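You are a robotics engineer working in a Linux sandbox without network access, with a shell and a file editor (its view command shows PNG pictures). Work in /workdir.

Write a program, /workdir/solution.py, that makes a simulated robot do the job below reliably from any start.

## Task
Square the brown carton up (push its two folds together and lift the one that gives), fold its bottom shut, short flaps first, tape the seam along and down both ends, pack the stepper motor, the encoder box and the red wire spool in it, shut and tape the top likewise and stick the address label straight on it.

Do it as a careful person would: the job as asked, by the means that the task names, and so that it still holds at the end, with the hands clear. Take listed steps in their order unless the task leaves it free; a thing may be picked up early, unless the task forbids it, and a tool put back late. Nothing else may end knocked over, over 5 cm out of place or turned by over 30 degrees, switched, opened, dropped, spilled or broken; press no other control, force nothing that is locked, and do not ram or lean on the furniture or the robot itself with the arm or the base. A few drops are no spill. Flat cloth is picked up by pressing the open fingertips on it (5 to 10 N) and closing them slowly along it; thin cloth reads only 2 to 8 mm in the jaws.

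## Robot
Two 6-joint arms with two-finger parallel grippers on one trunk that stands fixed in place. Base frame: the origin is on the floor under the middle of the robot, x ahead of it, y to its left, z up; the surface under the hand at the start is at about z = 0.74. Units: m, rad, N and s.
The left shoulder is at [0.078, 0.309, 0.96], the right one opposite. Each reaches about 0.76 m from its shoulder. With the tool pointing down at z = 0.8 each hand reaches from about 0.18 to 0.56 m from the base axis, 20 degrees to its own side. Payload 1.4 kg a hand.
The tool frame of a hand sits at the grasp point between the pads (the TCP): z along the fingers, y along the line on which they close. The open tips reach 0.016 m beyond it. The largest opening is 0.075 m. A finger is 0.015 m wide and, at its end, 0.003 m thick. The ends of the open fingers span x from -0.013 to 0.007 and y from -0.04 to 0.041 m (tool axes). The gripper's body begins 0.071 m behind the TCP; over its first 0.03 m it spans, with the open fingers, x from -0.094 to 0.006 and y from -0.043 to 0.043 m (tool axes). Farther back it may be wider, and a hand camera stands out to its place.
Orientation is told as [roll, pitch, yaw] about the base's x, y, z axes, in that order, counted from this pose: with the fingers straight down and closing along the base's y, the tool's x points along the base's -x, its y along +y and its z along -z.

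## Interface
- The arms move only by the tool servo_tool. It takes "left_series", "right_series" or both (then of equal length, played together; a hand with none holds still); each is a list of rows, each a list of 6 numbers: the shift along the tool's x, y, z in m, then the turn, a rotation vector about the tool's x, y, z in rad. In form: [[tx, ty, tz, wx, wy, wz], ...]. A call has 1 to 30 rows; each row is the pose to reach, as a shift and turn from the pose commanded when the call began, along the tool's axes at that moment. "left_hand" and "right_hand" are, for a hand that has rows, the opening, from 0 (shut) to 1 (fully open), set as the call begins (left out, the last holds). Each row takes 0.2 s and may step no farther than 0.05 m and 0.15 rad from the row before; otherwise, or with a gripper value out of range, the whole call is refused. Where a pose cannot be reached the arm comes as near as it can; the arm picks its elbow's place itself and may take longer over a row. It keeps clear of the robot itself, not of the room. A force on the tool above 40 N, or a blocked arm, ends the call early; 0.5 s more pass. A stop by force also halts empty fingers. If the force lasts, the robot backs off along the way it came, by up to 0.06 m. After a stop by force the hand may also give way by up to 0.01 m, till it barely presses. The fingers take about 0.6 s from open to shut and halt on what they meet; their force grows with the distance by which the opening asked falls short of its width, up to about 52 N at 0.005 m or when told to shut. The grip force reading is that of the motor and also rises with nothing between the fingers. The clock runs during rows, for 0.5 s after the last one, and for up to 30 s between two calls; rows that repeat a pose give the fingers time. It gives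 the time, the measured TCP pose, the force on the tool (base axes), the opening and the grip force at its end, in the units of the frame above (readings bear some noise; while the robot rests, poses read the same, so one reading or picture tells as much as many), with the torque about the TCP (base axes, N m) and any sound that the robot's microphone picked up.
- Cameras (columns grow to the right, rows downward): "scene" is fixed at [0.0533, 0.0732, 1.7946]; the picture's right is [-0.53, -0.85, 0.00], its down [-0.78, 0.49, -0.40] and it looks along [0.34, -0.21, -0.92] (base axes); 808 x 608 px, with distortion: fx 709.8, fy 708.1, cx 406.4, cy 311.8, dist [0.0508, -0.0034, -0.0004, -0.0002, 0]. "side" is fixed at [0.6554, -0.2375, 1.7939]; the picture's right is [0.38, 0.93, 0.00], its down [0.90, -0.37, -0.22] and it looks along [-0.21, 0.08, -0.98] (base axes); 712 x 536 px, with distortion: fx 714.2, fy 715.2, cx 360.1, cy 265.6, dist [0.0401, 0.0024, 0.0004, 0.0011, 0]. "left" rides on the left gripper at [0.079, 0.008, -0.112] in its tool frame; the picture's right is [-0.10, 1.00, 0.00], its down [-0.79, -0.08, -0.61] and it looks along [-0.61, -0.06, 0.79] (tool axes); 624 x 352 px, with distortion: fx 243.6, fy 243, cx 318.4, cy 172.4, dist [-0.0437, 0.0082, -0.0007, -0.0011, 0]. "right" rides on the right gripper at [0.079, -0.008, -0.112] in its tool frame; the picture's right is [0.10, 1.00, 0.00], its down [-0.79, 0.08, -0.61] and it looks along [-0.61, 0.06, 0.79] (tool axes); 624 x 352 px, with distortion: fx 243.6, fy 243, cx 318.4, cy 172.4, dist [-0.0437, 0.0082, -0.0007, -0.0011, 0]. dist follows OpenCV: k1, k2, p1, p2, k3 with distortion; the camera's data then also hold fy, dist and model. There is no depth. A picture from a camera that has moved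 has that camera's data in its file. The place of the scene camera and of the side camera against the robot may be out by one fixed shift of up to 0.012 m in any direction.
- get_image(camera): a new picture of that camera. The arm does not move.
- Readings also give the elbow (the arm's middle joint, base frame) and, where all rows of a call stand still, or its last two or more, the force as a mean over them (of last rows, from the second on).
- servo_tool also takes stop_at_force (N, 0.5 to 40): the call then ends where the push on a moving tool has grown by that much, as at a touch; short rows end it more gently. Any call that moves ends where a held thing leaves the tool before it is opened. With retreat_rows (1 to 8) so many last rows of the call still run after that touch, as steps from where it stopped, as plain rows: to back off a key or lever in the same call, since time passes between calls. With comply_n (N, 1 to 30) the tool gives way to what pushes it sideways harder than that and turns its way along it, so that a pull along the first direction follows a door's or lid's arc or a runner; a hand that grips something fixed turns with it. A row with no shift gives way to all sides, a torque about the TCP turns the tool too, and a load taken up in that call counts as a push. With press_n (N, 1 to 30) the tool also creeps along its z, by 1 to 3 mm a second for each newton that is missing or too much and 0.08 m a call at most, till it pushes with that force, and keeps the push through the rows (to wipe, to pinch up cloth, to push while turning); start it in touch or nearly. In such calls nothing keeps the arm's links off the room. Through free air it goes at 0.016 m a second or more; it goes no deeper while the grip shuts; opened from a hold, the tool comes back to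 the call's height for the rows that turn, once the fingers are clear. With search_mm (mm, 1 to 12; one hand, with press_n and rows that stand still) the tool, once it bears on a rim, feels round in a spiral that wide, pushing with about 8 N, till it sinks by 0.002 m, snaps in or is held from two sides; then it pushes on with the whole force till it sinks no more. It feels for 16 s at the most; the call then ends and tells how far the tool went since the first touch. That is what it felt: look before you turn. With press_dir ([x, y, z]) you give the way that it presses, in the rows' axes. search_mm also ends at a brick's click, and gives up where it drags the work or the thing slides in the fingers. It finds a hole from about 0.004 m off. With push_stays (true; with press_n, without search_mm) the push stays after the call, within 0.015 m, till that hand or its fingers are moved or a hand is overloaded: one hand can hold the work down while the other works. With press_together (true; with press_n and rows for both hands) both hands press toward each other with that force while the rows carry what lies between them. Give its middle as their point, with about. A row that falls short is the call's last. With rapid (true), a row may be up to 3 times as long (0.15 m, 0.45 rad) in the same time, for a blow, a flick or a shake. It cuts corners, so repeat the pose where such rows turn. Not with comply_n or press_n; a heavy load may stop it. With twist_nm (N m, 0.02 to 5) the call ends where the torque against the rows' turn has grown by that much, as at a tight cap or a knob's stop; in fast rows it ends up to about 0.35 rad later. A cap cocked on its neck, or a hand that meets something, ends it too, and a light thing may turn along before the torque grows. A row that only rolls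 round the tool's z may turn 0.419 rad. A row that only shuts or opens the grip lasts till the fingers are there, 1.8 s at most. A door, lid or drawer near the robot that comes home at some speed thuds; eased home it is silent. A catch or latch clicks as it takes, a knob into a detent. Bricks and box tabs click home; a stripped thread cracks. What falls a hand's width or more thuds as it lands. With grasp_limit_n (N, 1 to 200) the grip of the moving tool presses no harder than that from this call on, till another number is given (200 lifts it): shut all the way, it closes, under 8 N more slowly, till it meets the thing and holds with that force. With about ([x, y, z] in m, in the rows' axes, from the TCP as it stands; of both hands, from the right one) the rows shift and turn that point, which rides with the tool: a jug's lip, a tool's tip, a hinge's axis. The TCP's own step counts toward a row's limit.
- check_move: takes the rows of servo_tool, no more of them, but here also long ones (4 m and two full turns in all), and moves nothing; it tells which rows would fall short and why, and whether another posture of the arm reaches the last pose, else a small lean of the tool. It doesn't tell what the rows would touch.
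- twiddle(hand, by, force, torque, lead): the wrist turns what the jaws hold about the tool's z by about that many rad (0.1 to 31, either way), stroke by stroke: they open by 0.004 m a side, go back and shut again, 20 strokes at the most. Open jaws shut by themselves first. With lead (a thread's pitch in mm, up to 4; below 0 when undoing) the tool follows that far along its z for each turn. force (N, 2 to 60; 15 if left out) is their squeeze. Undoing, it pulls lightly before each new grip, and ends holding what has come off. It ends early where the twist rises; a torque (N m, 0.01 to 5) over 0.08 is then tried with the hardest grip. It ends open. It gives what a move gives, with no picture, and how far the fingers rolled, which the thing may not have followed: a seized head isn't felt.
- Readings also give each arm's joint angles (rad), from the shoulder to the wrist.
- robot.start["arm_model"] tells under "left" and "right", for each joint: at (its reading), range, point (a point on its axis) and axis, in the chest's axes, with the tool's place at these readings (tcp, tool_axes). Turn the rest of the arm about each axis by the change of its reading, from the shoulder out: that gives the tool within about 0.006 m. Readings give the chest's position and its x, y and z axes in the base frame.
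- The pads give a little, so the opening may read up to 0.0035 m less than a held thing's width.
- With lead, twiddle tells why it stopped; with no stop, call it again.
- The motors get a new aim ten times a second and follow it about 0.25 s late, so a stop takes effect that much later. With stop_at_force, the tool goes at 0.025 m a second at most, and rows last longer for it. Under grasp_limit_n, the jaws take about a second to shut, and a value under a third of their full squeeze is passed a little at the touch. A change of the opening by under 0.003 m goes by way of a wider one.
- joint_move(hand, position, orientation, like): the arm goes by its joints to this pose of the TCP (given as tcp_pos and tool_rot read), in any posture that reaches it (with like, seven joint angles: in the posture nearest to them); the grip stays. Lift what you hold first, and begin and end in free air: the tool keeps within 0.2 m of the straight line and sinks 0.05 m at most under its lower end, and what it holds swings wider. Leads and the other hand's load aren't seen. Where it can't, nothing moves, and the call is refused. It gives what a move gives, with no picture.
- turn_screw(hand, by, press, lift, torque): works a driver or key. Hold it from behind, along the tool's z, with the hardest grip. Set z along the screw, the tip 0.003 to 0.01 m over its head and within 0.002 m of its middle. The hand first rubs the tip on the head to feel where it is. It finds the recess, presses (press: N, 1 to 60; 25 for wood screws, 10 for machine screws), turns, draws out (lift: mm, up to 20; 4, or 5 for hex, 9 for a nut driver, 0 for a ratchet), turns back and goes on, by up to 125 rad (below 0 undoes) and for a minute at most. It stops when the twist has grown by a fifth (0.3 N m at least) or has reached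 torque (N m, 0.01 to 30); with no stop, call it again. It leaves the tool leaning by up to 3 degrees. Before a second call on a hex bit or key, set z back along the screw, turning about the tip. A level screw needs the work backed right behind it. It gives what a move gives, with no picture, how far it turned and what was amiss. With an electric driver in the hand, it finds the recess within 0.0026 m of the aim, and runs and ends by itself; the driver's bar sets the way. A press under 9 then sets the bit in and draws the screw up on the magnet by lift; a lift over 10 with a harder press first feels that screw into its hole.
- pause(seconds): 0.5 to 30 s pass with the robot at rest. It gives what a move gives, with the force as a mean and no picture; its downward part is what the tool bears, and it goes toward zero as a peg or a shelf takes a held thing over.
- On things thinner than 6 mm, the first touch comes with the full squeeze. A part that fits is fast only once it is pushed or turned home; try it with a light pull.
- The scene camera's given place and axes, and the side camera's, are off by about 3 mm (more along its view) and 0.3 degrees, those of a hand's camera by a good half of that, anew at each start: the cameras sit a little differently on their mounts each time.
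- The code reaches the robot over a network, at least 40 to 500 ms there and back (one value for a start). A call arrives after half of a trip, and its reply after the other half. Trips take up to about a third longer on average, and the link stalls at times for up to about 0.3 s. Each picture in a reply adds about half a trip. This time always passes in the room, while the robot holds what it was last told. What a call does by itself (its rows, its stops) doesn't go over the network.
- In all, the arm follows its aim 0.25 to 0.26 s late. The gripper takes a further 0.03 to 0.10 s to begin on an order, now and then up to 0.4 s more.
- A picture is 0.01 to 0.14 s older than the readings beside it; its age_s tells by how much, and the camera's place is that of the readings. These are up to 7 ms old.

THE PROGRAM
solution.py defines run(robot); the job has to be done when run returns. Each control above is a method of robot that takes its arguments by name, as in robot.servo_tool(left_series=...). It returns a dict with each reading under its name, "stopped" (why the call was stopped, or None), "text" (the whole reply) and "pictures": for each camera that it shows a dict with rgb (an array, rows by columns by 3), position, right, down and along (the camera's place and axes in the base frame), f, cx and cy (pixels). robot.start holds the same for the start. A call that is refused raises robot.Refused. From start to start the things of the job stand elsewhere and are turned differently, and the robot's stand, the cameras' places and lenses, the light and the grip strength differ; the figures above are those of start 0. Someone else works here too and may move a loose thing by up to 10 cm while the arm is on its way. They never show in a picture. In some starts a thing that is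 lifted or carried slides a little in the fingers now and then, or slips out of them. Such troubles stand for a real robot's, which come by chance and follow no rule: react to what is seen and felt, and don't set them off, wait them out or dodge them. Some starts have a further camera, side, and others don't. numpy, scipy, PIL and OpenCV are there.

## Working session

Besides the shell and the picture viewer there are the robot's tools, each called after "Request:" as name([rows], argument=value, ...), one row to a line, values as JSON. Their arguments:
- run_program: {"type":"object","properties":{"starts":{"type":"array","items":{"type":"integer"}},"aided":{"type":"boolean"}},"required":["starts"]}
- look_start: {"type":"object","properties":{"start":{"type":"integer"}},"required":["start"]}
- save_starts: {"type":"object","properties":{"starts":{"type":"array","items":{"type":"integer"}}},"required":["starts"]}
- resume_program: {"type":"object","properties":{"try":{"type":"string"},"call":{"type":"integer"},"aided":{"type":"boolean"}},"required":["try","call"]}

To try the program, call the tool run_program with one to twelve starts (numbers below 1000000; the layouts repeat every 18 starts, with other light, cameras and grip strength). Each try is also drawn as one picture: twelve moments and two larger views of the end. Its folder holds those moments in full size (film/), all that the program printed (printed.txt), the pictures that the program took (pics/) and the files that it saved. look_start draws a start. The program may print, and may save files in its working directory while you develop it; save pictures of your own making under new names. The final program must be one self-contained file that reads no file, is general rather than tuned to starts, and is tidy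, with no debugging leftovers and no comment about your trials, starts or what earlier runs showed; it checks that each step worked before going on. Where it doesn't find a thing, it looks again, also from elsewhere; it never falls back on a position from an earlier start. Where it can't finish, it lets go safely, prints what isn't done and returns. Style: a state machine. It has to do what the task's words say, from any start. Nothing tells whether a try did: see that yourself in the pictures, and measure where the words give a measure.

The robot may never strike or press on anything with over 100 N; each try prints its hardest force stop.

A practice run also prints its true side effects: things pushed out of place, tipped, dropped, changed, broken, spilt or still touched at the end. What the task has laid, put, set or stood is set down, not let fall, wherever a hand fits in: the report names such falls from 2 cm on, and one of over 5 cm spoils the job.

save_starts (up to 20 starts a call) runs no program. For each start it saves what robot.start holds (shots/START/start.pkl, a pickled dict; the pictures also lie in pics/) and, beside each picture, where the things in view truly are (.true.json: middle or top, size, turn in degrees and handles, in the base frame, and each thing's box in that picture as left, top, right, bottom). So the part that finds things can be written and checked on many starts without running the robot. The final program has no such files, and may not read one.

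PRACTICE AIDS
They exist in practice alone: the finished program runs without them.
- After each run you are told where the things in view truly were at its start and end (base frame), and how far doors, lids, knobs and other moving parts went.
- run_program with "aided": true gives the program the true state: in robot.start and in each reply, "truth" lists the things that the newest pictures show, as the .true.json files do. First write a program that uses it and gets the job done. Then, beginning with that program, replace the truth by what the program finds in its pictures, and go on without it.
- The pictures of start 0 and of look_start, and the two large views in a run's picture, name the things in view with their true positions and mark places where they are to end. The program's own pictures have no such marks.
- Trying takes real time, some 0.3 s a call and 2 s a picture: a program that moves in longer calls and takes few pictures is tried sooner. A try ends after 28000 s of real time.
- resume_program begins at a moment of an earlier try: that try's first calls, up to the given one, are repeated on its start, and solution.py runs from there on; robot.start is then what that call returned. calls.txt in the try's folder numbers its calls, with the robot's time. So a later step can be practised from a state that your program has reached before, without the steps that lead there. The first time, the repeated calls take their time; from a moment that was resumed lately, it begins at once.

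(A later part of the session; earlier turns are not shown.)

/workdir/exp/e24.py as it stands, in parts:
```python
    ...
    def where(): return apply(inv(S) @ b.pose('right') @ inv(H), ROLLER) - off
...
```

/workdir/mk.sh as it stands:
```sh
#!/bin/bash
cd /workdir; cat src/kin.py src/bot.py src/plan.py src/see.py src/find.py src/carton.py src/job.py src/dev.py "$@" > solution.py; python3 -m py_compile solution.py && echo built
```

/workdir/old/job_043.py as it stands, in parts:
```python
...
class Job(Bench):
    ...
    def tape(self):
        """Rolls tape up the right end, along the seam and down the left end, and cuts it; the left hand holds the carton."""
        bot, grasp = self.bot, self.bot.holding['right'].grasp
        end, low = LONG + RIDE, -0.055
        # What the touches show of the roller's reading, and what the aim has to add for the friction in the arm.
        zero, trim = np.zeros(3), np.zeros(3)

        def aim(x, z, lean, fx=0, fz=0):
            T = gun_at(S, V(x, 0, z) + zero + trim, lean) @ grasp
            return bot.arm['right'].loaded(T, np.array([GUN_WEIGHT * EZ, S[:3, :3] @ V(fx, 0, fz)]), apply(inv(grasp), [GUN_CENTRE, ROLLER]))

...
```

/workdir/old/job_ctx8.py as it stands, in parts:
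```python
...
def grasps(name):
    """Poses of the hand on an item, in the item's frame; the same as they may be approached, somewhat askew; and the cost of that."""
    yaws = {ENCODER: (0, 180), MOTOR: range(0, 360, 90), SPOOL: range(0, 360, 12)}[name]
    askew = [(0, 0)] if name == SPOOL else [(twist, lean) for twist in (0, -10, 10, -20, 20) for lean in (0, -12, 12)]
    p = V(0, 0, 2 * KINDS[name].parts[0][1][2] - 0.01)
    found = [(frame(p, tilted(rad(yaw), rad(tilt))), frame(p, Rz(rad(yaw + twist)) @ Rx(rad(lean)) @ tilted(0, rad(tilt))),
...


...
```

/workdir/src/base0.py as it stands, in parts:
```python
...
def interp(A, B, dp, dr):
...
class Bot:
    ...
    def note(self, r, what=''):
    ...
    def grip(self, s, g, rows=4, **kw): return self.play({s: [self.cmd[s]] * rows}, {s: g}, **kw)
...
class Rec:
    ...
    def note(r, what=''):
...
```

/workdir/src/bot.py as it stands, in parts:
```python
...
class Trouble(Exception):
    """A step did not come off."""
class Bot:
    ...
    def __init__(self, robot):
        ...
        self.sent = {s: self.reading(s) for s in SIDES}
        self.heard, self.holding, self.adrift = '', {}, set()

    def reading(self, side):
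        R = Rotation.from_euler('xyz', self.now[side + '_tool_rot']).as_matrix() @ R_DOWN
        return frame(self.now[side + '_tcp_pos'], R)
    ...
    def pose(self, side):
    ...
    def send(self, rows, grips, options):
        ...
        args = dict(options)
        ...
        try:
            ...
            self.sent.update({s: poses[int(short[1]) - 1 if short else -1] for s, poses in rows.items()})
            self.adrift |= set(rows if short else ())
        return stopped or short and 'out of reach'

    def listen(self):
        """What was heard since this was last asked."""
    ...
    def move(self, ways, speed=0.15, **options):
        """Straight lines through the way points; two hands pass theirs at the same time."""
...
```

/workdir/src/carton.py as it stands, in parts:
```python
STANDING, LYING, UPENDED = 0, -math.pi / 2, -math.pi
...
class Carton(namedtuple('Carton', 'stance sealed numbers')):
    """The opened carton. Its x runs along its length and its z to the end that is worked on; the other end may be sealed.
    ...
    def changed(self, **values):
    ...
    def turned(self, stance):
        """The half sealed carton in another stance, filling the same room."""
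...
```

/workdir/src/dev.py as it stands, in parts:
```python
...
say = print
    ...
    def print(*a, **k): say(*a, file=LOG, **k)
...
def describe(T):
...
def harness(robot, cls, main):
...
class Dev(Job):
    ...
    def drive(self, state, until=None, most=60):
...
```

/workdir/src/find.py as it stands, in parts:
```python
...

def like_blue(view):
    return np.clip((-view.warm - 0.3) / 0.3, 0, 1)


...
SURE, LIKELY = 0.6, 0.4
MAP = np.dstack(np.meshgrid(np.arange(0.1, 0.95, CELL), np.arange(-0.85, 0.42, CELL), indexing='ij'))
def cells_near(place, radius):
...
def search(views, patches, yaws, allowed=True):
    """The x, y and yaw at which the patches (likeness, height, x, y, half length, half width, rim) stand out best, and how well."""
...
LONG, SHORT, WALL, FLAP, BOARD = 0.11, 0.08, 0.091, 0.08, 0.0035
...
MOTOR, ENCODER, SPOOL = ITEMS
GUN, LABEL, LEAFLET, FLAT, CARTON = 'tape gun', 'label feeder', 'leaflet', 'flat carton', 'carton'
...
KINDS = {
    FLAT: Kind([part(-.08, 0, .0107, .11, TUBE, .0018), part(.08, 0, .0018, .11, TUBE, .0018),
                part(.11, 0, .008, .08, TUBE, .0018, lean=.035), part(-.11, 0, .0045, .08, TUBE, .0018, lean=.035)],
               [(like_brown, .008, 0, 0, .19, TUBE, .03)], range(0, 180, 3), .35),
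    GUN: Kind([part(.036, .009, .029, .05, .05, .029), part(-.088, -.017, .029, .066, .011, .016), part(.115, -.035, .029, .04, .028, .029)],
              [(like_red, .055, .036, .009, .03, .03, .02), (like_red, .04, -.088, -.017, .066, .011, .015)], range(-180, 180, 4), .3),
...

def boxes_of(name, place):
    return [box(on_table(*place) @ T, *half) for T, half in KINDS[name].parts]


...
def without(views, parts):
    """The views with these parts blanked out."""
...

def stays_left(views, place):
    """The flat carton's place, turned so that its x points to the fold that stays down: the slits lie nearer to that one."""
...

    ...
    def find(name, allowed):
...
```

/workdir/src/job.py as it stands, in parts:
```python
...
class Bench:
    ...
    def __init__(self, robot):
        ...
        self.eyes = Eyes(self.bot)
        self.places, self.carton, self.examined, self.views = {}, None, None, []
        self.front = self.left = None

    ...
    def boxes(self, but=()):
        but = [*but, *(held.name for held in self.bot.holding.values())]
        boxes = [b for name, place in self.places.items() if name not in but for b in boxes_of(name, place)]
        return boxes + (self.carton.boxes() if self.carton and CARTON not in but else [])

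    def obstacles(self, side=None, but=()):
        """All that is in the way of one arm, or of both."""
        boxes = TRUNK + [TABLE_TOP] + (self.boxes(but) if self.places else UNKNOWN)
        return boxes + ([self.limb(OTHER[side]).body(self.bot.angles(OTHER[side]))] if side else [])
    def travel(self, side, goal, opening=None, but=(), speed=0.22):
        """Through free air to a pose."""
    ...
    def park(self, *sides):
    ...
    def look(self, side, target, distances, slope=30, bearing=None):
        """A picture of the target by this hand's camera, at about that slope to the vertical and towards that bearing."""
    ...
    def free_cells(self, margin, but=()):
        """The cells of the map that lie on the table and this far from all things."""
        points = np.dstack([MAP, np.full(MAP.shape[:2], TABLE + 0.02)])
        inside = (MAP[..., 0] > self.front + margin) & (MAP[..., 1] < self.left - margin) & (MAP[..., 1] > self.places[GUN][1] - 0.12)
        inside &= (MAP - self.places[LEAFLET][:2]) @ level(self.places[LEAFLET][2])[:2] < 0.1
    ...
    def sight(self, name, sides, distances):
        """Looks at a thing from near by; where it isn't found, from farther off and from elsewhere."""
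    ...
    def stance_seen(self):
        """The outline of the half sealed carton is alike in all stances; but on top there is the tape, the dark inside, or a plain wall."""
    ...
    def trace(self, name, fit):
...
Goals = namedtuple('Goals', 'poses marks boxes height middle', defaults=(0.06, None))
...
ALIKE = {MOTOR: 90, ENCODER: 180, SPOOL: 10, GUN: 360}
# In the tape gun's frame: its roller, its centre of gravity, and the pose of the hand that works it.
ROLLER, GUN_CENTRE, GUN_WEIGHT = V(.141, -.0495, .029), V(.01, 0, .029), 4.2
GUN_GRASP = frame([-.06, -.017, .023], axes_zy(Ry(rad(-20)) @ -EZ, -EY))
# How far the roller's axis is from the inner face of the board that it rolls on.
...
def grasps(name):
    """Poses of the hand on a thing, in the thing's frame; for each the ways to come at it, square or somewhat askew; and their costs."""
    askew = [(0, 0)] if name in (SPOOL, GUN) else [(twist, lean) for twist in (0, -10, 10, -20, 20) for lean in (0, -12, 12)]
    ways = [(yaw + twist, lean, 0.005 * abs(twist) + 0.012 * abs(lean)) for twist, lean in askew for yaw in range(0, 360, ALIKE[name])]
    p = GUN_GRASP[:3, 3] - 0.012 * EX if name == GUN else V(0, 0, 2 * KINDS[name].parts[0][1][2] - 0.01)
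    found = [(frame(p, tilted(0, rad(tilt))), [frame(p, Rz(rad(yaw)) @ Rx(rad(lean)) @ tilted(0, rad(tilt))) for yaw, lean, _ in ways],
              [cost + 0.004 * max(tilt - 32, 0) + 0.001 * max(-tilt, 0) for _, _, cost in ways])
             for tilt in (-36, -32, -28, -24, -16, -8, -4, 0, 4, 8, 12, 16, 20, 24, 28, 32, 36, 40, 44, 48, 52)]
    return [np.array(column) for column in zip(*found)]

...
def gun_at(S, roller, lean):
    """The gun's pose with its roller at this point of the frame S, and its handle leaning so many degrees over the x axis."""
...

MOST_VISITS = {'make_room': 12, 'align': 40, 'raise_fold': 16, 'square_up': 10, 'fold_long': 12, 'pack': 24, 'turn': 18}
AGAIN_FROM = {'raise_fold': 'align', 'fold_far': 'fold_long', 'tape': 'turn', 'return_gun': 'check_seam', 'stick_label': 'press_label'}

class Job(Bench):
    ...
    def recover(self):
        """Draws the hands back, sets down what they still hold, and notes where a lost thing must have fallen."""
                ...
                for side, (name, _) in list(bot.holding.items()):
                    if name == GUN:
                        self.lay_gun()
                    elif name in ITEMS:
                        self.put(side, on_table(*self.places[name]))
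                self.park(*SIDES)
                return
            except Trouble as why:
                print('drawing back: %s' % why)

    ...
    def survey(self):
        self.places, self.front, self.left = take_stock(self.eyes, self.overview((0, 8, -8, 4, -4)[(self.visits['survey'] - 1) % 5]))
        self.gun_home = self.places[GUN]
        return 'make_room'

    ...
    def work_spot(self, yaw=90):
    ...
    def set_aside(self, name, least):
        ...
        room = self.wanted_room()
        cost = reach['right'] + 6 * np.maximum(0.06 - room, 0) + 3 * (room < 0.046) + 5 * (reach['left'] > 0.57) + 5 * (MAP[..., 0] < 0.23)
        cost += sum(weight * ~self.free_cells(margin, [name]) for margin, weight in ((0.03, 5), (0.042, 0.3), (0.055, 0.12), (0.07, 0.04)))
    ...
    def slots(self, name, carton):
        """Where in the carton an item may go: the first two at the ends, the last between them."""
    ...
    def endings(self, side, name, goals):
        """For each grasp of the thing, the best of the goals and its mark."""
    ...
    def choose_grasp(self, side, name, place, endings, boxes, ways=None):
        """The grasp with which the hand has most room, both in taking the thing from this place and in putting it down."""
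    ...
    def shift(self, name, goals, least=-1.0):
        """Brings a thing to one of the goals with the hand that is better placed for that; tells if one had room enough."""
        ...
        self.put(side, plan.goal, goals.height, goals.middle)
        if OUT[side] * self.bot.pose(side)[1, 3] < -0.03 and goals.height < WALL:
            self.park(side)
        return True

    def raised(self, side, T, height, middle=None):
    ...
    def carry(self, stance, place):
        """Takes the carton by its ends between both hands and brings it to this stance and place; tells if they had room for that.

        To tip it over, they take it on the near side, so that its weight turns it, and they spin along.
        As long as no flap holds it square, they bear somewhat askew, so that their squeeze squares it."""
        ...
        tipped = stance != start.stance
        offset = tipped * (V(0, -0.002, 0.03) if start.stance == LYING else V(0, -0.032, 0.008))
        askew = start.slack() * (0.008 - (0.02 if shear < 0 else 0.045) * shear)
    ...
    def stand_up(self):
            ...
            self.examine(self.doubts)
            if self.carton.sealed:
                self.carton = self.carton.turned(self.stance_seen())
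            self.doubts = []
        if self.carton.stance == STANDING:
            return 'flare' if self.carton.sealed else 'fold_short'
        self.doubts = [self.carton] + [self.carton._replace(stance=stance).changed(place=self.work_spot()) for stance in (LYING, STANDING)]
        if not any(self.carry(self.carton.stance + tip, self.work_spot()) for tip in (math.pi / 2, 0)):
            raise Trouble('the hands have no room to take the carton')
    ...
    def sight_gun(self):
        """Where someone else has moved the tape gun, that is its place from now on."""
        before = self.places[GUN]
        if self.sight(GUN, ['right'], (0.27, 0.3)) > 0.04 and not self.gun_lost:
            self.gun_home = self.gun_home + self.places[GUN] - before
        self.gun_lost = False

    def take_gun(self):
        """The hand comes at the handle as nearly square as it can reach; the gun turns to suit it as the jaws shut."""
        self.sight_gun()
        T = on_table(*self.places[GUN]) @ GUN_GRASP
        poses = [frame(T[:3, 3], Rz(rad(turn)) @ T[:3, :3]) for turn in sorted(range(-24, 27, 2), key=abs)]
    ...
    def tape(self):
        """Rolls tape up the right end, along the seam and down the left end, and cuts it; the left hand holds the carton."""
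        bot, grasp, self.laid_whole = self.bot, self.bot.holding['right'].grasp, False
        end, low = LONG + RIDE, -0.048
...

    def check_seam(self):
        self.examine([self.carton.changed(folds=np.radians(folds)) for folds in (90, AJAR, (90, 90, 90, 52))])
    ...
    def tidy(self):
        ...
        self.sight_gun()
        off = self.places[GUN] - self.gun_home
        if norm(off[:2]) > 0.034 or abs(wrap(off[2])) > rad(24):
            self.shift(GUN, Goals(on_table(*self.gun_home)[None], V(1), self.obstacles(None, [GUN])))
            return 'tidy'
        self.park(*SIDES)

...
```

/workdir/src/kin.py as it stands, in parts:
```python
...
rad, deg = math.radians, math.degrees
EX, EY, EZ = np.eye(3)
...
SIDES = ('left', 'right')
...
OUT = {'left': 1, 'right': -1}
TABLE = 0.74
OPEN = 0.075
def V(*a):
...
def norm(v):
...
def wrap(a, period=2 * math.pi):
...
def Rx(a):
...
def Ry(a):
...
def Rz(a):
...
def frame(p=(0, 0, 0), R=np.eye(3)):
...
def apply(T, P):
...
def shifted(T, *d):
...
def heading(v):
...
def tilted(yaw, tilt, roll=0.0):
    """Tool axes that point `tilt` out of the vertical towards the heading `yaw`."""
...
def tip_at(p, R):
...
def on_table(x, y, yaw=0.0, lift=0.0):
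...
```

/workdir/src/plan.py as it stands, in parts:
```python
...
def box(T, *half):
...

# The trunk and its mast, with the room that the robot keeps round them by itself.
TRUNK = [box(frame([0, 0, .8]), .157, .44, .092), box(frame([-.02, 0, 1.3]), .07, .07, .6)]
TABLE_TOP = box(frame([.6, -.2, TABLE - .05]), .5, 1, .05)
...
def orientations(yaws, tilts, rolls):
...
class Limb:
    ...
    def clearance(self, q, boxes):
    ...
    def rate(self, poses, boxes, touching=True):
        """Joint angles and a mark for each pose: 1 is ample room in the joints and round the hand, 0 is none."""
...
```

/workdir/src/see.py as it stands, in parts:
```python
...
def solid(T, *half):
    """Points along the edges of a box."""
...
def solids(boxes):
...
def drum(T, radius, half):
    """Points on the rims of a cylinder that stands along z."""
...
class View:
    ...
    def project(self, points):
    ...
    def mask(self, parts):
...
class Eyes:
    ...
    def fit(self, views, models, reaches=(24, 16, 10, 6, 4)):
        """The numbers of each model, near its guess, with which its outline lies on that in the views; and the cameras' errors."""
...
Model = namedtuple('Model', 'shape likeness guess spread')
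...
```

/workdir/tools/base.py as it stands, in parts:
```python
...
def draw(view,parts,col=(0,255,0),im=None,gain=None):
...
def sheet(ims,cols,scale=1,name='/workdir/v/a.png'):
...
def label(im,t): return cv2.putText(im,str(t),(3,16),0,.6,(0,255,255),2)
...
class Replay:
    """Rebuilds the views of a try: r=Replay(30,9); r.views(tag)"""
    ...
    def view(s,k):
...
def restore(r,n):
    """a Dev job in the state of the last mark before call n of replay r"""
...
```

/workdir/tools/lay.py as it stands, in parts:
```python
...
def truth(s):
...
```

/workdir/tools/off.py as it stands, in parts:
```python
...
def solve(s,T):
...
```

```bash
cd /workdir; cat > tools/n5.py <<'E'
exec(open('/workdir/tools/base.py').read())
ims=[]
for s in range(6):
    r=Replay(58,s); tag=[p[2] for p in r.d['pics']][-1]
    ks=[k for k,p in enumerate(r.d['pics']) if p[2]==tag]; j=restore(r,r.d['pics'][ks[0]][0])
    for k in ks[:3]:
        v=r.view(k); t=r.truth['red tape gun']; u=v.project(V(*t['centre']))[0].astype(int)
        im=draw(v,[]); im=cv2.copyMakeBorder(im,100,100,130,130,0)[u[1]:u[1]+170,u[0]:u[0]+260]; ims.append(label(im.copy(),s))
sheet(ims,6,1.0)
E
python3 tools/n5.py
```

```text
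(no output)
```

View /workdir/v/a.png

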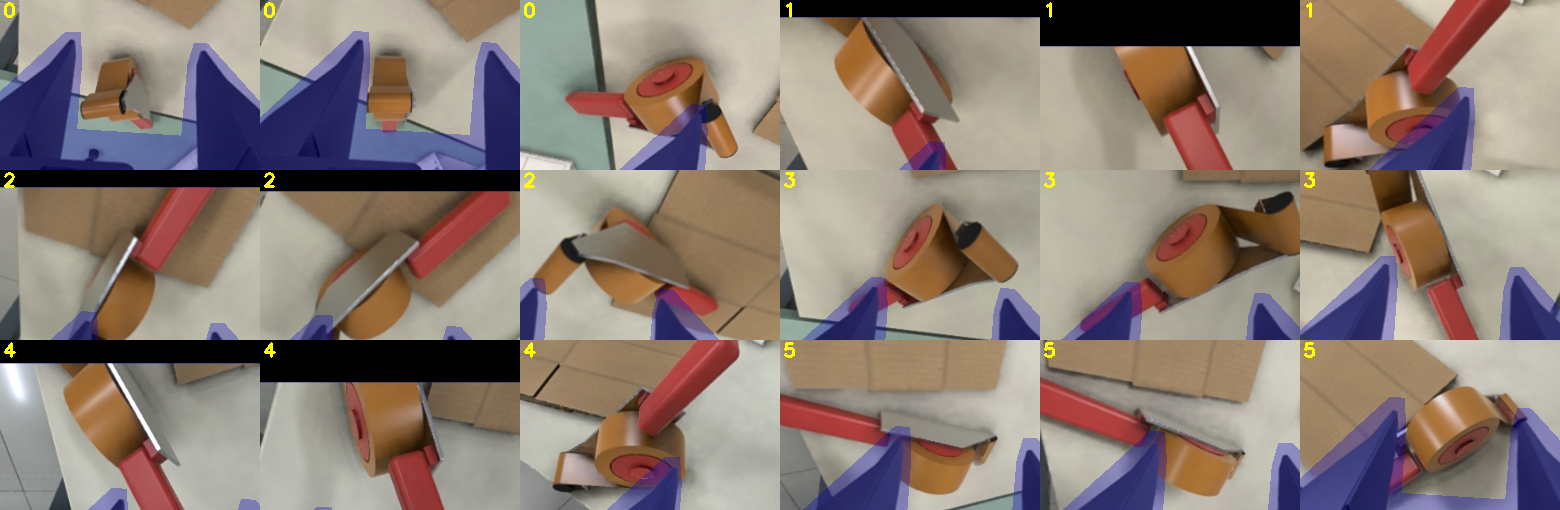

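```bash
cd /workdir; python3 - <<'E'
p='src/find.py'; s=open(p).read()
s=s.replace('''def like_blue(view):''','''def like_tape(view):
    """The tape, and all that is red."""
    return np.clip((view.warm - 0.62) / 0.25, 0, 1)


def like_blue(view):''')
s=s.replace('''def stays_left(views, place):''','''# How a fallen tape gun can rest: on its side, as it should; or on edge, on two of its handle, its roller and its roll.
GUN_RESTS = [np.eye(4)] + [frame([0, 0, z], Ry(rad(pitch)) @ Rx(rad(roll))) @ frame([0, 0, -.029])
                           for z, pitch, roll in ((.046, -6.5, 90), (.049, -21, -90), (.087, 49, -90))]


def find_gun(eyes, views, area, rest):
    """The fit of the tape gun in this area of the map, if it rests in this way."""
    (roll, _), (handle, half), _ = KINDS[GUN].parts

    def outline(place):
        T = on_table(*place) @ rest
        return [drum(T @ roll, .053, .025), solid(T @ handle, *half)]
    patches = [(like_tape, z, x, y, .04, .03, .04) for x, y, z in apply(rest @ roll, [(0, 0, 0)])]
    patches += [(like_red, z, x, y, .015, .012, 0) for x, y, z in apply(rest @ handle, [(-.045, 0, 0), (.02, 0, 0)])]
    place = search(views, patches, range(-180, 180, 8), area)[0]
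    return eyes.fit(views, [Model(outline, like_tape, place, [.02, .02, .2])], (20, 14, 10, 6, 4, 3))


def stays_left(views, place):''')
open(p,'w').write(s)
E
cat > tools/n5.py <<'E'
exec(open('/workdir/tools/base.py').read())
ims=[]
for s,tag in [(s,'gun0') for s in range(6)]+[(5,'gun1')]:
    r=Replay(58,s)
    ks=[k for k,p in enumerate(r.d['pics']) if p[2]==tag]; j=restore(r,r.d['pics'][ks[0]][0])
    vs=[r.view(k) for k in ks[:3]]; t=vs[-1].truth['red tape gun']; t0=time.time()
    for sub in (vs[:2],vs[::2],vs):
        fits=[find_gun(j.eyes,sub,cells_near(j.places[GUN],.3),rest) for rest in GUN_RESTS]; i=np.argmax([f.share for f in fits])
        print(s,t['centre'],t['yaw'],'->',i,V(*[f.share for f in fits]).round(2),fits[i].numbers[:2],round(deg(fits[i].numbers[2])),'%.1fs'%(time.time()-t0))
    T=on_table(*fits[i].numbers)@GUN_RESTS[i]; P=KINDS[GUN].parts
    ims+=[draw(v,[drum(T@P[0][0],.053,.025),solid(T@P[1][0],*P[1][1])])[:260,130:500] for v in vs]
sheet(ims,6,.65)
E
python3 tools/n5.py
```

```text
0 [0.43, -0.628, 0.789] 124.0 -> 0 [0.34 0.07 0.32 0.29] [ 0.44  -0.649] 118 1.5s
0 [0.43, -0.628, 0.789] 124.0 -> 2 [0.28 0.37 0.4  0.15] [ 0.428 -0.629] 127 2.9s
0 [0.43, -0.628, 0.789] 124.0 -> 2 [0.29 0.36 0.42 0.17] [ 0.43  -0.629] 126 4.4s
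1 [0.347, -0.443, 0.827] 139.0 -> 3 [0.09 0.35 0.35 0.6 ] [ 0.346 -0.441] 139 1.4s
1 [0.347, -0.443, 0.827] 139.0 -> 3 [0.13 0.17 0.09 0.36] [ 0.344 -0.442] 139 2.8s
1 [0.347, -0.443, 0.827] 139.0 -> 3 [0.07 0.1  0.09 0.53] [ 0.347 -0.438] 139 4.4s
2 [0.362, -0.441, 0.795] -106.0 -> 2 [0.26 0.39 0.64 0.04] [ 0.368 -0.449] -107 1.4s
2 [0.362, -0.441, 0.795] -106.0 -> 2 [0.23 0.43 0.47 0.17] [ 0.368 -0.443] -107 2.8s
2 [0.362, -0.441, 0.795] -106.0 -> 2 [0.22 0.32 0.57 0.09] [ 0.368 -0.447] -107 4.3s
3 [0.39, -0.483, 0.789] 61.0 -> 1 [0.11 0.41 0.13 0.1 ] [ 0.391 -0.479] 61 1.4s
3 [0.39, -0.483, 0.789] 61.0 -> 2 [0.19 0.42 0.45 0.23] [ 0.392 -0.475] 61 2.8s
3 [0.39, -0.483, 0.789] 61.0 -> 2 [0.19 0.41 0.47 0.17] [ 0.389 -0.481] 61 4.2s
4 [0.419, -0.457, 0.827] 128.0 -> 3 [0.06 0.16 0.19 0.45] [ 0.423 -0.457] 130 1.4s
4 [0.419, -0.457, 0.827] 128.0 -> 3 [0.09 0.22 0.25 0.51] [ 0.422 -0.456] 130 2.8s
4 [0.419, -0.457, 0.827] 128.0 -> 3 [0.11 0.09 0.12 0.49] [ 0.423 -0.455] 130 4.2s
5 [0.47, -0.383, 0.778] -102.0 -> 0 [0.32 0.15 0.17 0.27] [ 0.45  -0.298] 75 1.4s
5 [0.47, -0.383, 0.778] -102.0 -> 0 [0.67 0.35 0.27 0.18] [ 0.464 -0.387] -101 2.8s
5 [0.47, -0.383, 0.778] -102.0 -> 0 [0.69 0.37 0.27 0.19] [ 0.465 -0.388] -101 4.3s
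5 [0.444, -0.495, 0.786] -23.0 -> 1 [0.27 0.53 0.46 0.13] [ 0.438 -0.504] -22 1.4s
5 [0.444, -0.495, 0.786] -23.0 -> 1 [0.35 0.52 0.36 0.04] [ 0.436 -0.501] -22 2.8s
5 [0.444, -0.495, 0.786] -23.0 -> 1 [0.32 0.51 0.43 0.13] [ 0.437 -0.501] -22 4.2s
```

```bash
cd /workdir; sed -i 's/\[:260,130:500\] for v in vs\]/[:230,150:480] for v in vs]/; s/sheet(ims,6,.65)/sheet(ims,6,.9)/; s/solid(T@P\[1\]\[0\],\*P\[1\]\[1\])\])/solid(T@P[1][0],*P[1][1]),drum(T@frame(ROLLER),.012,.025)])/' tools/n5.py; python3 tools/n5.py >/dev/null
```

```text
(no output)
```

View /workdir/v/a.png

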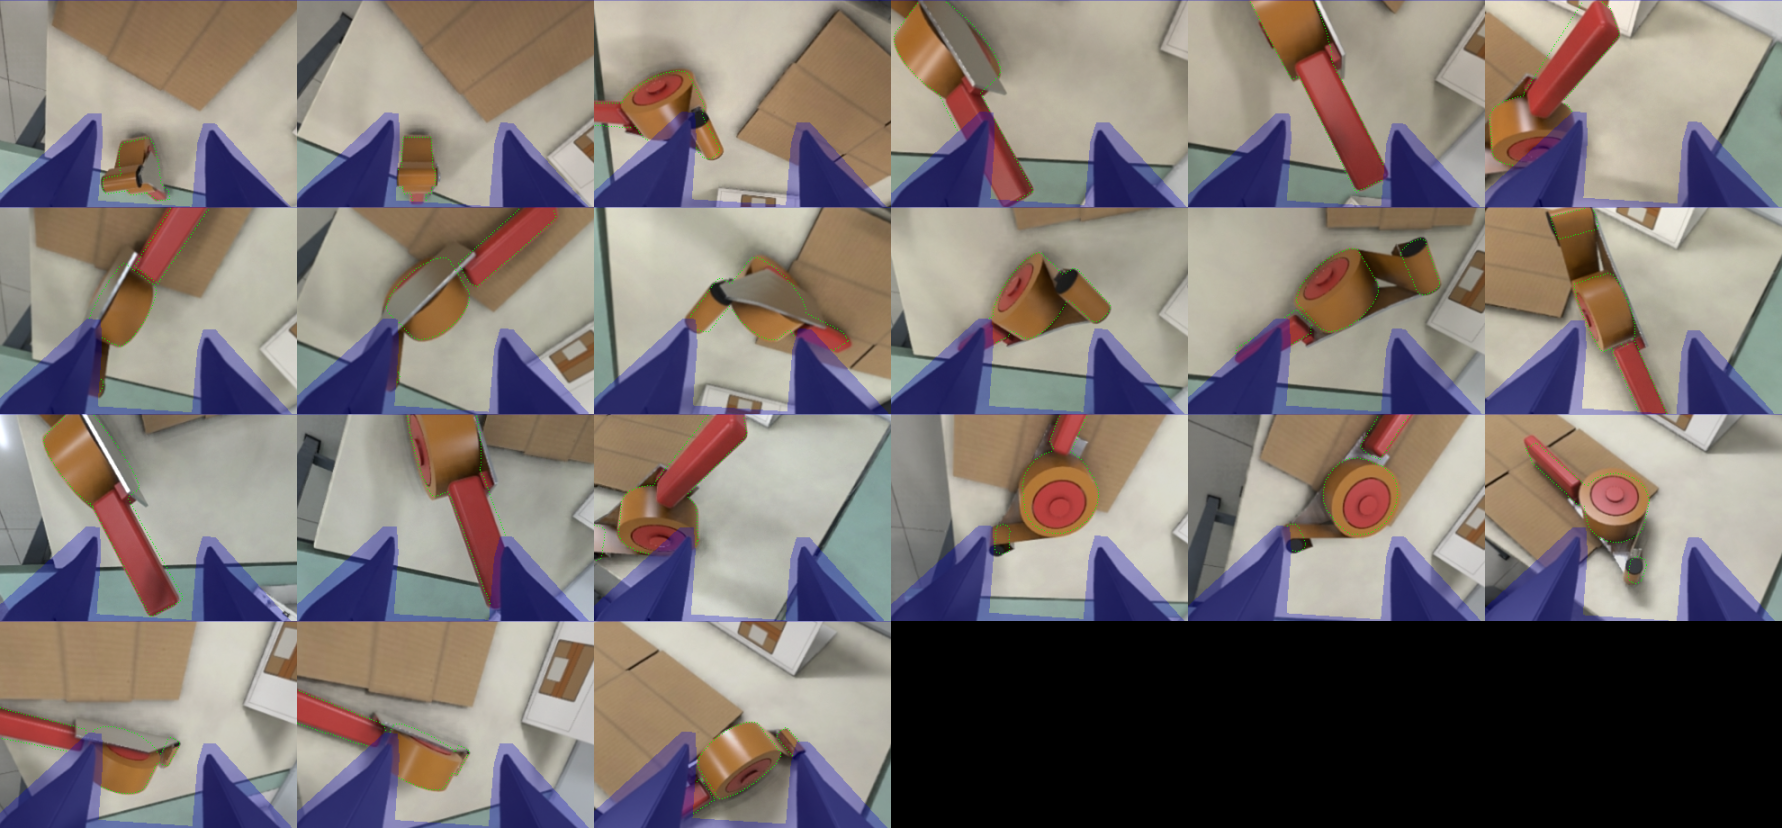

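```bash
cd /workdir; python3 - <<'E'
p='src/find.py'; s=open(p).read()
a=s.index('def find_gun('); b=s.index('def stays_left')
s=s[:a]+'''def find_gun(eyes, views, area, rest):
    """The tape gun's place in this area of the map, if it rests in this way; and how well that covers what the views show of it."""
    (roll, _), (handle, half), _ = KINDS[GUN].parts

    def outline(place):
        T = on_table(*place) @ rest
        return [drum(T @ roll, .053, .025), solid(T @ handle, *half), drum(T @ frame(ROLLER), .012, .025)]
    patches = [(like_tape, z, x, y, .04, .03, .04) for x, y, z in apply(rest @ roll, [(0, 0, 0)])]
    patches += [(like_red, z, x, y, .015, .012, 0) for x, y, z in apply(rest @ handle, [(-.045, 0, 0), (.02, 0, 0)])]
    guess = search(views, patches, range(-180, 180, 8), area)[0]
    place = eyes.fit(views, [Model(outline, like_tape, guess, [.02, .02, .2])], (20, 14, 10, 6, 4, 3)).numbers
    both = either = 1
    for view in views:
        near = view.mask([drum(on_table(*place, .08), .2, .08)]) > view.hidden
        meant, seen = view.mask(outline(place))[near] > 0, like_tape(view)[near] > 0.5
        both, either = both + (meant & seen).sum(), either + (meant | seen).sum() + 100
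    return place, both / either


'''+s[b:]
s=s.replace('''# How a fallen tape gun can rest''','''# In the tape gun's frame: its roller and its centre of gravity.
ROLLER, GUN_CENTRE, GUN_WEIGHT = V(.141, -.0495, .029), V(.01, 0, .029), 4.2
# How a fallen tape gun can rest''')
open(p,'w').write(s)
p='src/job.py'; s=open(p).read()
s=s.replace('''# In the tape gun's frame: its roller, its centre of gravity, and the pose of the hand that works it.
ROLLER, GUN_CENTRE, GUN_WEIGHT = V(.141, -.0495, .029), V(.01, 0, .029), 4.2
''','''# The pose of the hand that works the tape gun, in the gun's frame.
''')
open(p,'w').write(s)
E
cat > tools/n5.py <<'E'
exec(open('/workdir/tools/base.py').read())
for s,tag in [(s,'gun0') for s in range(6)]+[(5,'gun1')]:
    r=Replay(58,s)
    ks=[k for k,p in enumerate(r.d['pics']) if p[2]==tag]; j=restore(r,r.d['pics'][ks[0]][0])
    vs=[r.view(k) for k in ks[:3]]; t=vs[-1].truth['red tape gun']; t0=time.time()
    for sub in (vs[:2],vs[::2],vs):
        fits=[find_gun(j.eyes,sub,cells_near(j.places[GUN],.3),rest) for rest in GUN_RESTS]; i=np.argmax([f[1] for f in fits])
        print(s,t['centre'],t['yaw'],'->',i,V(*[f[1] for f in fits]).round(2),fits[i][0][:2],round(deg(fits[i][0][2])))
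E
python3 tools/n5.py
```

```text
0 [0.43, -0.628, 0.789] 124.0 -> 2 [0.41 0.23 0.57 0.49] [ 0.429 -0.628] 125
0 [0.43, -0.628, 0.789] 124.0 -> 2 [0.43 0.5  0.65 0.42] [ 0.427 -0.627] 125
0 [0.43, -0.628, 0.789] 124.0 -> 2 [0.45 0.5  0.66 0.51] [ 0.427 -0.627] 125
1 [0.347, -0.443, 0.827] 139.0 -> 3 [0.17 0.25 0.22 0.56] [ 0.346 -0.441] 139
1 [0.347, -0.443, 0.827] 139.0 -> 3 [0.23 0.27 0.24 0.52] [ 0.346 -0.441] 139
1 [0.347, -0.443, 0.827] 139.0 -> 3 [0.04 0.2  0.17 0.59] [ 0.347 -0.438] 139
2 [0.362, -0.441, 0.795] -106.0 -> 2 [0.51 0.56 0.64 0.17] [ 0.368 -0.45 ] -107
2 [0.362, -0.441, 0.795] -106.0 -> 2 [0.36 0.46 0.55 0.27] [ 0.367 -0.448] -107
2 [0.362, -0.441, 0.795] -106.0 -> 2 [0.43 0.49 0.56 0.18] [ 0.368 -0.448] -107
3 [0.39, -0.483, 0.789] 61.0 -> 1 [0.14 0.5  0.21 0.33] [ 0.391 -0.479] 61
3 [0.39, -0.483, 0.789] 61.0 -> 2 [0.37 0.53 0.66 0.26] [ 0.389 -0.48 ] 62
3 [0.39, -0.483, 0.789] 61.0 -> 2 [0.47 0.52 0.66 0.28] [ 0.389 -0.48 ] 62
4 [0.419, -0.457, 0.827] 128.0 -> 3 [0.13 0.18 0.17 0.69] [ 0.423 -0.457] 130
4 [0.419, -0.457, 0.827] 128.0 -> 3 [0.16 0.32 0.3  0.68] [ 0.422 -0.455] 130
4 [0.419, -0.457, 0.827] 128.0 -> 3 [0.22 0.22 0.19 0.7 ] [ 0.422 -0.455] 130
5 [0.47, -0.383, 0.778] -102.0 -> 3 [0.28 0.27 0.25 0.55] [ 0.444 -0.412] 4
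5 [0.47, -0.383, 0.778] -102.0 -> 0 [0.61 0.49 0.43 0.29] [ 0.465 -0.387] -101
5 [0.47, -0.383, 0.778] -102.0 -> 0 [0.65 0.55 0.48 0.45] [ 0.465 -0.388] -101
5 [0.444, -0.495, 0.786] -23.0 -> 1 [0.38 0.72 0.67 0.22] [ 0.438 -0.504] -22
5 [0.444, -0.495, 0.786] -23.0 -> 1 [0.44 0.62 0.51 0.1 ] [ 0.437 -0.499] -24
5 [0.444, -0.495, 0.786] -23.0 -> 1 [0.44 0.66 0.58 0.25] [ 0.437 -0.5  ] -23
```

```bash
cd /workdir; python3 - <<'E'
p='src/find.py'; s=open(p).read()
a=s.index('def find_gun('); b=s.index('def stays_left')
s=s[:a]+'''def find_gun(eyes, views, area):
    """The best fit of the tape gun in this area of the map, and the way it rests."""
    (roll, _), (handle, half), _ = KINDS[GUN].parts

    def guess(rest):
        patches = [(like_tape, z, x, y, .04, .03, .04) for x, y, z in apply(rest @ roll, [(0, 0, 0)])]
        patches += [(like_red, z, x, y, .015, .012, 0) for x, y, z in apply(rest @ handle, [(-.045, 0, 0), (.02, 0, 0)])]
        return search(views, patches, range(-180, 180, 8), area)[0]

    def fit(rest, place):
        def outline(p):
            T = on_table(*p) @ rest
            return [drum(T @ roll, .053, .025), solid(T @ handle, *half), drum(T @ frame(ROLLER), .012, .025)]
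        return eyes.fit(views, [Model(outline, like_tape, place, [.02, .02, .2])], (20, 14, 10, 6, 4, 3))
    place = max((fit(rest, guess(rest)) for rest in GUN_RESTS), key=lambda f: f.share).numbers
    if 'VERBOSE' in globals(): print(V(*[fit(rest, place).share for rest in GUN_RESTS]).round(2), end=' ')  # DEV
    return max(((fit(rest, place), rest) for rest in GUN_RESTS), key=lambda pair: pair[0].share)


'''+s[b:]
open(p,'w').write(s)
E
cat > tools/n5.py <<'E'
exec(open('/workdir/tools/base.py').read())
VERBOSE=1
for s,tag in [(s,'gun0') for s in range(6)]+[(5,'gun1')]:
    r=Replay(58,s)
    ks=[k for k,p in enumerate(r.d['pics']) if p[2]==tag]; j=restore(r,r.d['pics'][ks[0]][0])
    vs=[r.view(k) for k in ks[:3]]; t=vs[-1].truth['red tape gun']; t0=time.time()
    for sub in (vs[:2],vs[::2],vs):
        f,rest=find_gun(j.eyes,sub,cells_near(j.places[GUN],.3))
        print(s,t['centre'],t['yaw'],'->',[x is rest for x in GUN_RESTS].index(True),f.numbers[:2],round(deg(f.numbers[2])))
E
python3 tools/n5.py
```

```text
[0.23 0.21 0.5  0.22] 0 [0.43, -0.628, 0.789] 124.0 -> 2 [ 0.429 -0.627] 126
[0.21 0.25 0.47 0.18] 0 [0.43, -0.628, 0.789] 124.0 -> 2 [ 0.427 -0.627] 125
[0.21 0.26 0.5  0.23] 0 [0.43, -0.628, 0.789] 124.0 -> 2 [ 0.427 -0.627] 125
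[0.16 0.3  0.24 0.6 ] 1 [0.347, -0.443, 0.827] 139.0 -> 3 [ 0.346 -0.441] 139
[0.08 0.17 0.12 0.35] 1 [0.347, -0.443, 0.827] 139.0 -> 3 [ 0.346 -0.441] 138
[0.11 0.26 0.22 0.46] 1 [0.347, -0.443, 0.827] 139.0 -> 3 [ 0.346 -0.441] 139
[0.2  0.36 0.63 0.22] 2 [0.362, -0.441, 0.795] -106.0 -> 2 [ 0.367 -0.449] -107
[0.21 0.37 0.49 0.17] 2 [0.362, -0.441, 0.795] -106.0 -> 2 [ 0.366 -0.449] -107
[0.16 0.34 0.54 0.2 ] 2 [0.362, -0.441, 0.795] -106.0 -> 2 [ 0.367 -0.449] -107
[0.19 0.28 0.52 0.24] 3 [0.39, -0.483, 0.789] 61.0 -> 2 [ 0.389 -0.483] 62
[0.23 0.35 0.43 0.2 ] 3 [0.39, -0.483, 0.789] 61.0 -> 2 [ 0.388 -0.48 ] 62
[0.19 0.34 0.49 0.24] 3 [0.39, -0.483, 0.789] 61.0 -> 2 [ 0.388 -0.48 ] 62
[0.15 0.19 0.17 0.44] 4 [0.419, -0.457, 0.827] 128.0 -> 3 [ 0.423 -0.457] 130
[0.15 0.24 0.21 0.48] 4 [0.419, -0.457, 0.827] 128.0 -> 3 [ 0.423 -0.455] 130
[0.12 0.19 0.18 0.48] 4 [0.419, -0.457, 0.827] 128.0 -> 3 [ 0.423 -0.455] 130
[0.32 0.24 0.33 0.14] 5 [0.47, -0.383, 0.778] -102.0 -> 2 [ 0.456 -0.29 ] 79
[0.57 0.3  0.2  0.19] 5 [0.47, -0.383, 0.778] -102.0 -> 0 [ 0.465 -0.387] -101
[0.59 0.31 0.2  0.13] 5 [0.47, -0.383, 0.778] -102.0 -> 0 [ 0.466 -0.388] -101
[0.3  0.46 0.39 0.26] 5 [0.444, -0.495, 0.786] -23.0 -> 1 [ 0.438 -0.503] -22
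[0.32 0.49 0.33 0.29] 5 [0.444, -0.495, 0.786] -23.0 -> 1 [ 0.436 -0.499] -24
[0.28 0.48 0.35 0.25] 5 [0.444, -0.495, 0.786] -23.0 -> 1 [ 0.437 -0.5  ] -23
```

```bash
cd /workdir; python3 - <<'E'
def edit(p,*pairs):
    s=open(p).read()
    for a,b in pairs:
        assert s.count(a)==1,(p,a,s.count(a)); s=s.replace(a,b)
    open(p,'w').write(s)
edit('src/find.py',('''def boxes_of(name, place):
    return [box(on_table(*place) @ T, *half)''','''def boxes_of(name, place, rest=np.eye(4)):
    return [box(on_table(*place) @ rest @ T, *half)'''))
edit('src/plan.py',('''# The trunk and its mast, with the room that the robot keeps round them by itself.
TRUNK = [box(frame([0, 0, .8]), .157, .44, .092), box(frame([-.02, 0, 1.3]), .07, .07, .6)]''',
'''# The trunk, its mast and the shoulders, with the room that the robot keeps round them by itself.
TRUNK = [box(frame([0, 0, .8]), .157, .44, .092), box(frame([-.02, 0, 1.3]), .07, .07, .6), (np.array([[.06, .3, .96], [.06, -.3, .96]]), V(.075, .075))]'''))
edit('src/bot.py',('''        self.heard, self.holding, self.adrift = '', {}, set()
''','''        self.heard, self.holding, self.adrift = '', {}, set()
        # The extra room to keep from the trunk, after the robot has balked at a pose near it.
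        self.berth = 0.0
'''),('''            self.adrift |= set(rows if short else ())
''','''            self.adrift |= set(rows if short else ())
        if short and 'body' in self.now['text']:
            self.berth = min(self.berth + 0.014, 0.042)
'''))
edit('src/job.py',('''        self.places, self.carton, self.examined, self.views = {}, None, None, []
        self.front = self.left = None''','''        self.places, self.rests, self.carton, self.examined, self.views = {}, {}, None, None, []
        self.front = self.left = self.right = None'''),
('''if name not in but for b in boxes_of(name, place)]
        return boxes +''','''if name not in but for b in boxes_of(name, place, self.rests.get(name, np.eye(4)))]
        return boxes +'''),
('''        boxes = TRUNK + [TABLE_TOP] + (self''','''        boxes = [(where, size + self.bot.berth) for where, size in TRUNK] + [TABLE_TOP] + (self'''),
('(MAP[..., 1] > self.places[GUN][1] - 0.12)','(MAP[..., 1] > self.right)'),
('''        self.gun_home = self.places[GUN]
        return''','''        self.gun_home, self.right = self.places[GUN], self.places[GUN][1] - 0.12
        return'''),
('''    askew = [(0, 0)] if name in (SPOOL, GUN) else''','''    askew = [(0, 0)] if name == SPOOL else'''),
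('''    p = GUN_GRASP[:3, 3] - 0.012 * EX if name == GUN else V(0, 0, 2 * KINDS[name].parts[0][1][2] - 0.01)
    found = [(frame(p, tilted(0, rad(tilt))), [frame(p, Rz(rad(yaw)) @ Rx(rad(lean)) @ tilted(0, rad(tilt))) for yaw, lean, _ in ways],
              [cost + 0.004 * max(tilt - 32, 0) + 0.001 * max(-tilt, 0) for _, _, cost in ways])
             for tilt in (-36, -32, -28, -24, -16, -8, -4, 0, 4, 8, 12, 16, 20, 24, 28, 32, 36, 40, 44, 48, 52)]
''','''    if name == GUN:
        p, holds = GUN_GRASP[:3, 3] - 0.012 * EX, [(tilt, 0) for tilt in range(0, 53, 4)] + [(tilt, 180) for tilt in range(-24, 21, 4)]
    else:
        p, holds = V(0, 0, 2 * KINDS[name].parts[0][1][2] - 0.01), [(tilt, 0) for tilt in (-36, -32, -28, -24, -16, *range(-8, 53, 4))]
    found = [(frame(p, R), [frame(p, Rz(rad(yaw)) @ Rx(rad(lean)) @ R) for yaw, lean, _ in ways],
              [cost + 0.004 * max(tilt - 32, 0) + 0.001 * max(-tilt, 0) for _, _, cost in ways])
             for tilt, roll in holds for R in [tilted(0, rad(tilt), rad(roll))]]
'''),
("""'tape': 'turn', 'return_gun': 'check_seam',""","""'take_gun': 'fetch_gun', 'tape': 'fetch_gun', 'return_gun': 'fetch_gun',
             """),
("""'pack': 24, 'turn': 18}""","""'pack': 24, 'turn': 24, 'fetch_gun': 40}"""),
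('''        if OUT[side] * self.bot.pose(side)[1, 3] < -0.03 and goals.height < WALL:
            self.park(side)
''','''        if OUT[side] * self.bot.pose(side)[1, 3] < -0.03 and goals.height < WALL:
            self.park(side)
        self.bot.berth = 0.0
'''),
("5 * (MAP[..., 0] < 0.23)","5 * (MAP[..., 0] < 0.23 + self.bot.berth)"),
('''        self.sight_gun()
        T = on_table(*self.places[GUN]) @ GUN_GRASP''','''        self.laid_whole = False
        self.sight_gun()
        T = on_table(*self.places[GUN]) @ GUN_GRASP'''),
('''        bot, grasp, self.laid_whole = self.bot, self.bot.holding['right'].grasp, False''','''        bot, grasp = self.bot, self.bot.holding['right'].grasp'''),
('''    def check_seam(self):''','''    def fetch_gun(self):
        """If the tape gun has slipped from the hand: finds it, tips it onto its side and brings it back to its place."""
        if not self.gun_lost or self.visits['fetch_gun'] > 12:
            return 'check_seam' if self.laid_whole else 'turn'
        target = on_table(*self.places[GUN], .04)[:3, 3]
        bearing = heading(target - self.bot.arm['right'].base) + rad(20) * (self.visits['fetch_gun'] % 3 - 1)
        views = [self.look('right', target, (.36, .4), 35, bearing + rad(turn)) for turn in (-70, 0, 70)]
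        fit, rest = find_gun(self.eyes, without(views, solids(self.carton.boxes())), cells_near(target, 0.3) & self.free_cells(0.0, [GUN]))
        self.trace(GUN, fit)
        self.places[GUN], self.rests[GUN] = fit.numbers, rest
        if fit.share < LIKELY:
            raise Trouble('the tape gun is not to be made out')
        if rest is GUN_RESTS[0]:
            self.gun_lost = self.restore_gun(rad(8))
        else:
            self.tip_gun(on_table(*fit.numbers) @ rest)
        return 'fetch_gun'

    def tip_gun(self, G):
        """Pushes the top of the roll over towards the gun's side plate; where there is no room for that, pushes its foot the other way."""
        spot, away = (G @ KINDS[GUN].parts[0][0])[:3, 3] + 0.033 * EZ, -G[:3, 2]
        if not self.free_cells(0.0, [GUN, CARTON])[cells_near(spot + 0.085 * away, 0.01)].all():
            spot, away = V(*spot[:2], TABLE + 0.018), -away
        tips = [spot + d * away + z * EZ for d, z in ((-.06, .06), (-.055, 0), (-.035, 0), (0, 0), (.06, 0), (.04, 0), (.03, .08))]
        Rs = orientations(range(-180, 180, 20), range(0, 61, 15), range(-180, 180, 30))
        limb, others, own = self.limb('right', 0), self.obstacles('right', [GUN]), boxes_of(GUN, self.places[GUN], self.rests[GUN])
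        marks = np.min([limb.rate(tip_at(tip, Rs), others + own[k > 2:])[1] for k, tip in enumerate(tips)], 0)
        R = Rs[np.argmax(np.minimum(marks, 0.7) - 0.2 * Rs[:, 2, 2])]
        self.note('tip', describe(R), marks.max(), spot)
        if marks.max() < -0.3:
            raise Trouble('the hand has no room at the tape gun')
        self.travel('right', tip_at(tips[0], R), 0.0)
        self.bot.move({'right': [tip_at(tip, R) for tip in tips[1:]]}, 0.05)

    def restore_gun(self, leeway):
        """Brings the tape gun to its place, turned as nearly as the hand can to how it lay; tells whether it had to."""
        off, turns = self.places[GUN] - self.gun_home, np.radians([0, 45, -45, 90, -90])
        if norm(off[:2]) < 0.034 and abs(wrap(off[2])) < leeway:
            return False
        goals = np.array([on_table(*self.gun_home + [0, 0, turn]) for turn in turns])
        self.shift(GUN, Goals(goals, np.where(turns == 0, 1, 0.1 - 0.05 * abs(turns)), self.obstacles(None, [GUN])))
        return True

    def check_seam(self):'''),
('''        off = self.places[GUN] - self.gun_home
        if norm(off[:2]) > 0.034 or abs(wrap(off[2])) > rad(24):
            self.shift(GUN, Goals(on_table(*self.gun_home)[None], V(1), self.obstacles(None, [GUN])))
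            return 'tidy'
''','''        if self.restore_gun(rad(24)):
            return 'tidy'
'''),
('''        offset = tipped * (V(0, -0.002, 0.03) if start.stance == LYING else V(0, -0.032, 0.008))''',
'''        offset = tipped * (V(0, -0.032, 0.008) if start.stance == UPENDED else V(0, 0.002 * math.sin(start.stance), 0.03))'''),
('''        To tip it over, they take it on the near side, so''','''        To tip it over, they take it on the side that is to rise, so'''),
('''            if self.carton.sealed:
                self.carton = self.carton.turned(self.stance_seen())
''','''            if self.carton.sealed:
                self.carton = self.carton.turned(self.stance_seen())
            elif min((guess.numbers[0] - self.carton.numbers[0]) * math.sin(self.carton.stance) for guess in self.doubts) > 0.025:
                # It lies beyond where it was to stand: so it has swung past upright, and its ends have changed places.
                self.carton = self.carton._replace(stance=-self.carton.stance).changed(shear=-self.carton.numbers[3])
'''),
('''        self.doubts = [self.carton] + [self.carton._replace(stance=stance).changed(place=self.work_spot()) for stance in (LYING, STANDING)]
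        if not any(self.carry(self.carton.stance + tip, self.work_spot()) for tip in (math.pi / 2, 0)):''',
'''        now = self.carton.stance
        self.doubts = [self.carton] + [self.carton._replace(stance=stance).changed(place=self.work_spot()) for stance in (max(now, LYING), STANDING)]
        if not any(self.carry(stance, self.work_spot()) for stance in (now - math.copysign(math.pi / 2, now), now)):'''),
)
E
grep -n "AGAIN_FROM =" -A2 src/job.py; cat >> tools/n1.py <<'E'
for b in (0,.014,.028,.042):
  j.bot.berth=b; goals=j.slots(SPOOL,j.carton)
  for s in SIDES:
    e=j.endings(s,SPOOL,goals); p=j.choose_grasp(s,SPOOL,j.places[SPOOL],e,j.obstacles(None,[SPOOL]))
    print(b,s,round(p.mark,2),round(e[1].max(),2),describe(p.pose),j.limb(s,OPEN).clearance(j.bot.arm[s].solve(p.pose)[0][None],TRUNK).min().round(3))
E
python3 tools/n1.py | tail -8
```

```text
269:AGAIN_FROM = {'raise_fold': 'align', 'fold_far': 'fold_long', 'take_gun': 'fetch_gun', 'tape': 'fetch_gun', 'return_gun': 'fetch_gun',
270-              'stick_label': 'press_label'}
271-
0 left 0.07 0.03 (0 0 70) 0.019
0 right 0.62 0.68 (70 11 0) 0.015
0.014 left 0.03 0.03 (0 0 70) 0.019
0.014 right 0.09 0.68 (130 15 -180) 0.022
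0.028 left -0.47 0.03 (120 15 -180) 0.029
0.028 right -0.21 0.68 (130 24 -180) 0.034
0.042 left -0.49 0.03 (180 36 180) 0.055
0.042 right -0.42 0.68 (149 27 -180) 0.038
```

```bash
cd /workdir; cat > tools/ed.py <<'E'
def edit(p,*pairs):
    p='/workdir/'+p; s=open(p).read()
    for a,b in pairs:
        assert s.count(a)==1,(p,a,s.count(a)); s=s.replace(a,b)
    open(p,'w').write(s)
E
python3 - <<'E'
exec(open('/workdir/tools/ed.py').read())
edit('src/job.py',('''        before = self.places[GUN]
        if self.sight(GUN, ['right'], (0.27, 0.3)) > 0.04 and not self.gun_lost:
            self.gun_home = self.gun_home + self.places[GUN] - before
        self.gun_lost = False
''','''        before, was_lost, self.gun_lost = self.places[GUN], self.gun_lost, True
        if self.sight(GUN, ['right'], (0.27, 0.3)) > 0.04 and not was_lost:
            self.gun_home = self.gun_home + self.places[GUN] - before
        self.gun_lost, self.rests = False, {}
'''),
('''        self.sight_gun()
        if self.restore_gun(rad(24)):
            return 'tidy'
''','''        if self.gun_lost and self.visits['tidy'] == 1:
            print('Not done: the tape gun is not back in its place.')
        else:
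            self.sight_gun()
            if self.restore_gun(rad(24)):
                return 'tidy'
'''),
(''' + 5 * (MAP[..., 0] < 0.23 + self.bot.berth)
''','''
        cost += np.interp(MAP[..., 0] - self.bot.berth, (0.226, 0.229, 0.255), (5, 0.08, 0))
'''))
E
cat > exp/g2.py <<'E'
def run(robot): harness(robot, Dev, main)
def main(j):
    b=j.bot; j.drive('survey','make_room'); j.park('left'); home=j.gun_home; j.TROUBLES=12
    j.carton=Carton(STANDING,True,np.r_[1.2,.3,0,0,[math.pi/2]*4])
    for k in range(3):
        b.tag='take'; j.take_gun(); grasp=b.holding['right'].grasp
        lean=(55,95,80,70,100,60)[(START+k)%6]; roll=(0,0,12,-12,-8,8)[(START+k)%6]
        P=np.array([on_table(*(home[:2]+[dx,.09]),rad(h))@frame(R=Rx(rad(roll)))@gun_at(np.eye(4),V(0,0,.05),lean)@grasp for h in range(100+20*k,200,10) for dx in (.04,0,-.05)])
        m=j.limb('right').rate(P,j.obstacles('right'))[1]; i=np.argmax(np.minimum(m,.3)-.003*np.arange(len(m))); print('drop',lean,roll,100+10*(i//3),m[i])
        j.travel('right',P[i],speed=.16); b.grip({'right':OPEN},8,grasp_limit_n=200)
        b.move({'right':shifted(b.pose('right'),-.06*b.pose('right')[:3,2]+.05*EZ)},.1); b.grip({'right':0},5)
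        j.places.pop(FLAT,None); j.recover(); j.visits.clear(); j.drive('fetch_gun','turn')
        t=b.robot.truth['red tape gun']; say(k,j.visits['fetch_gun'],j.gun_lost,t['centre'],t['yaw'],t['tilt'])
        if j.gun_lost: break
E
./mk.sh exp/g2.py
```

```text
built
```

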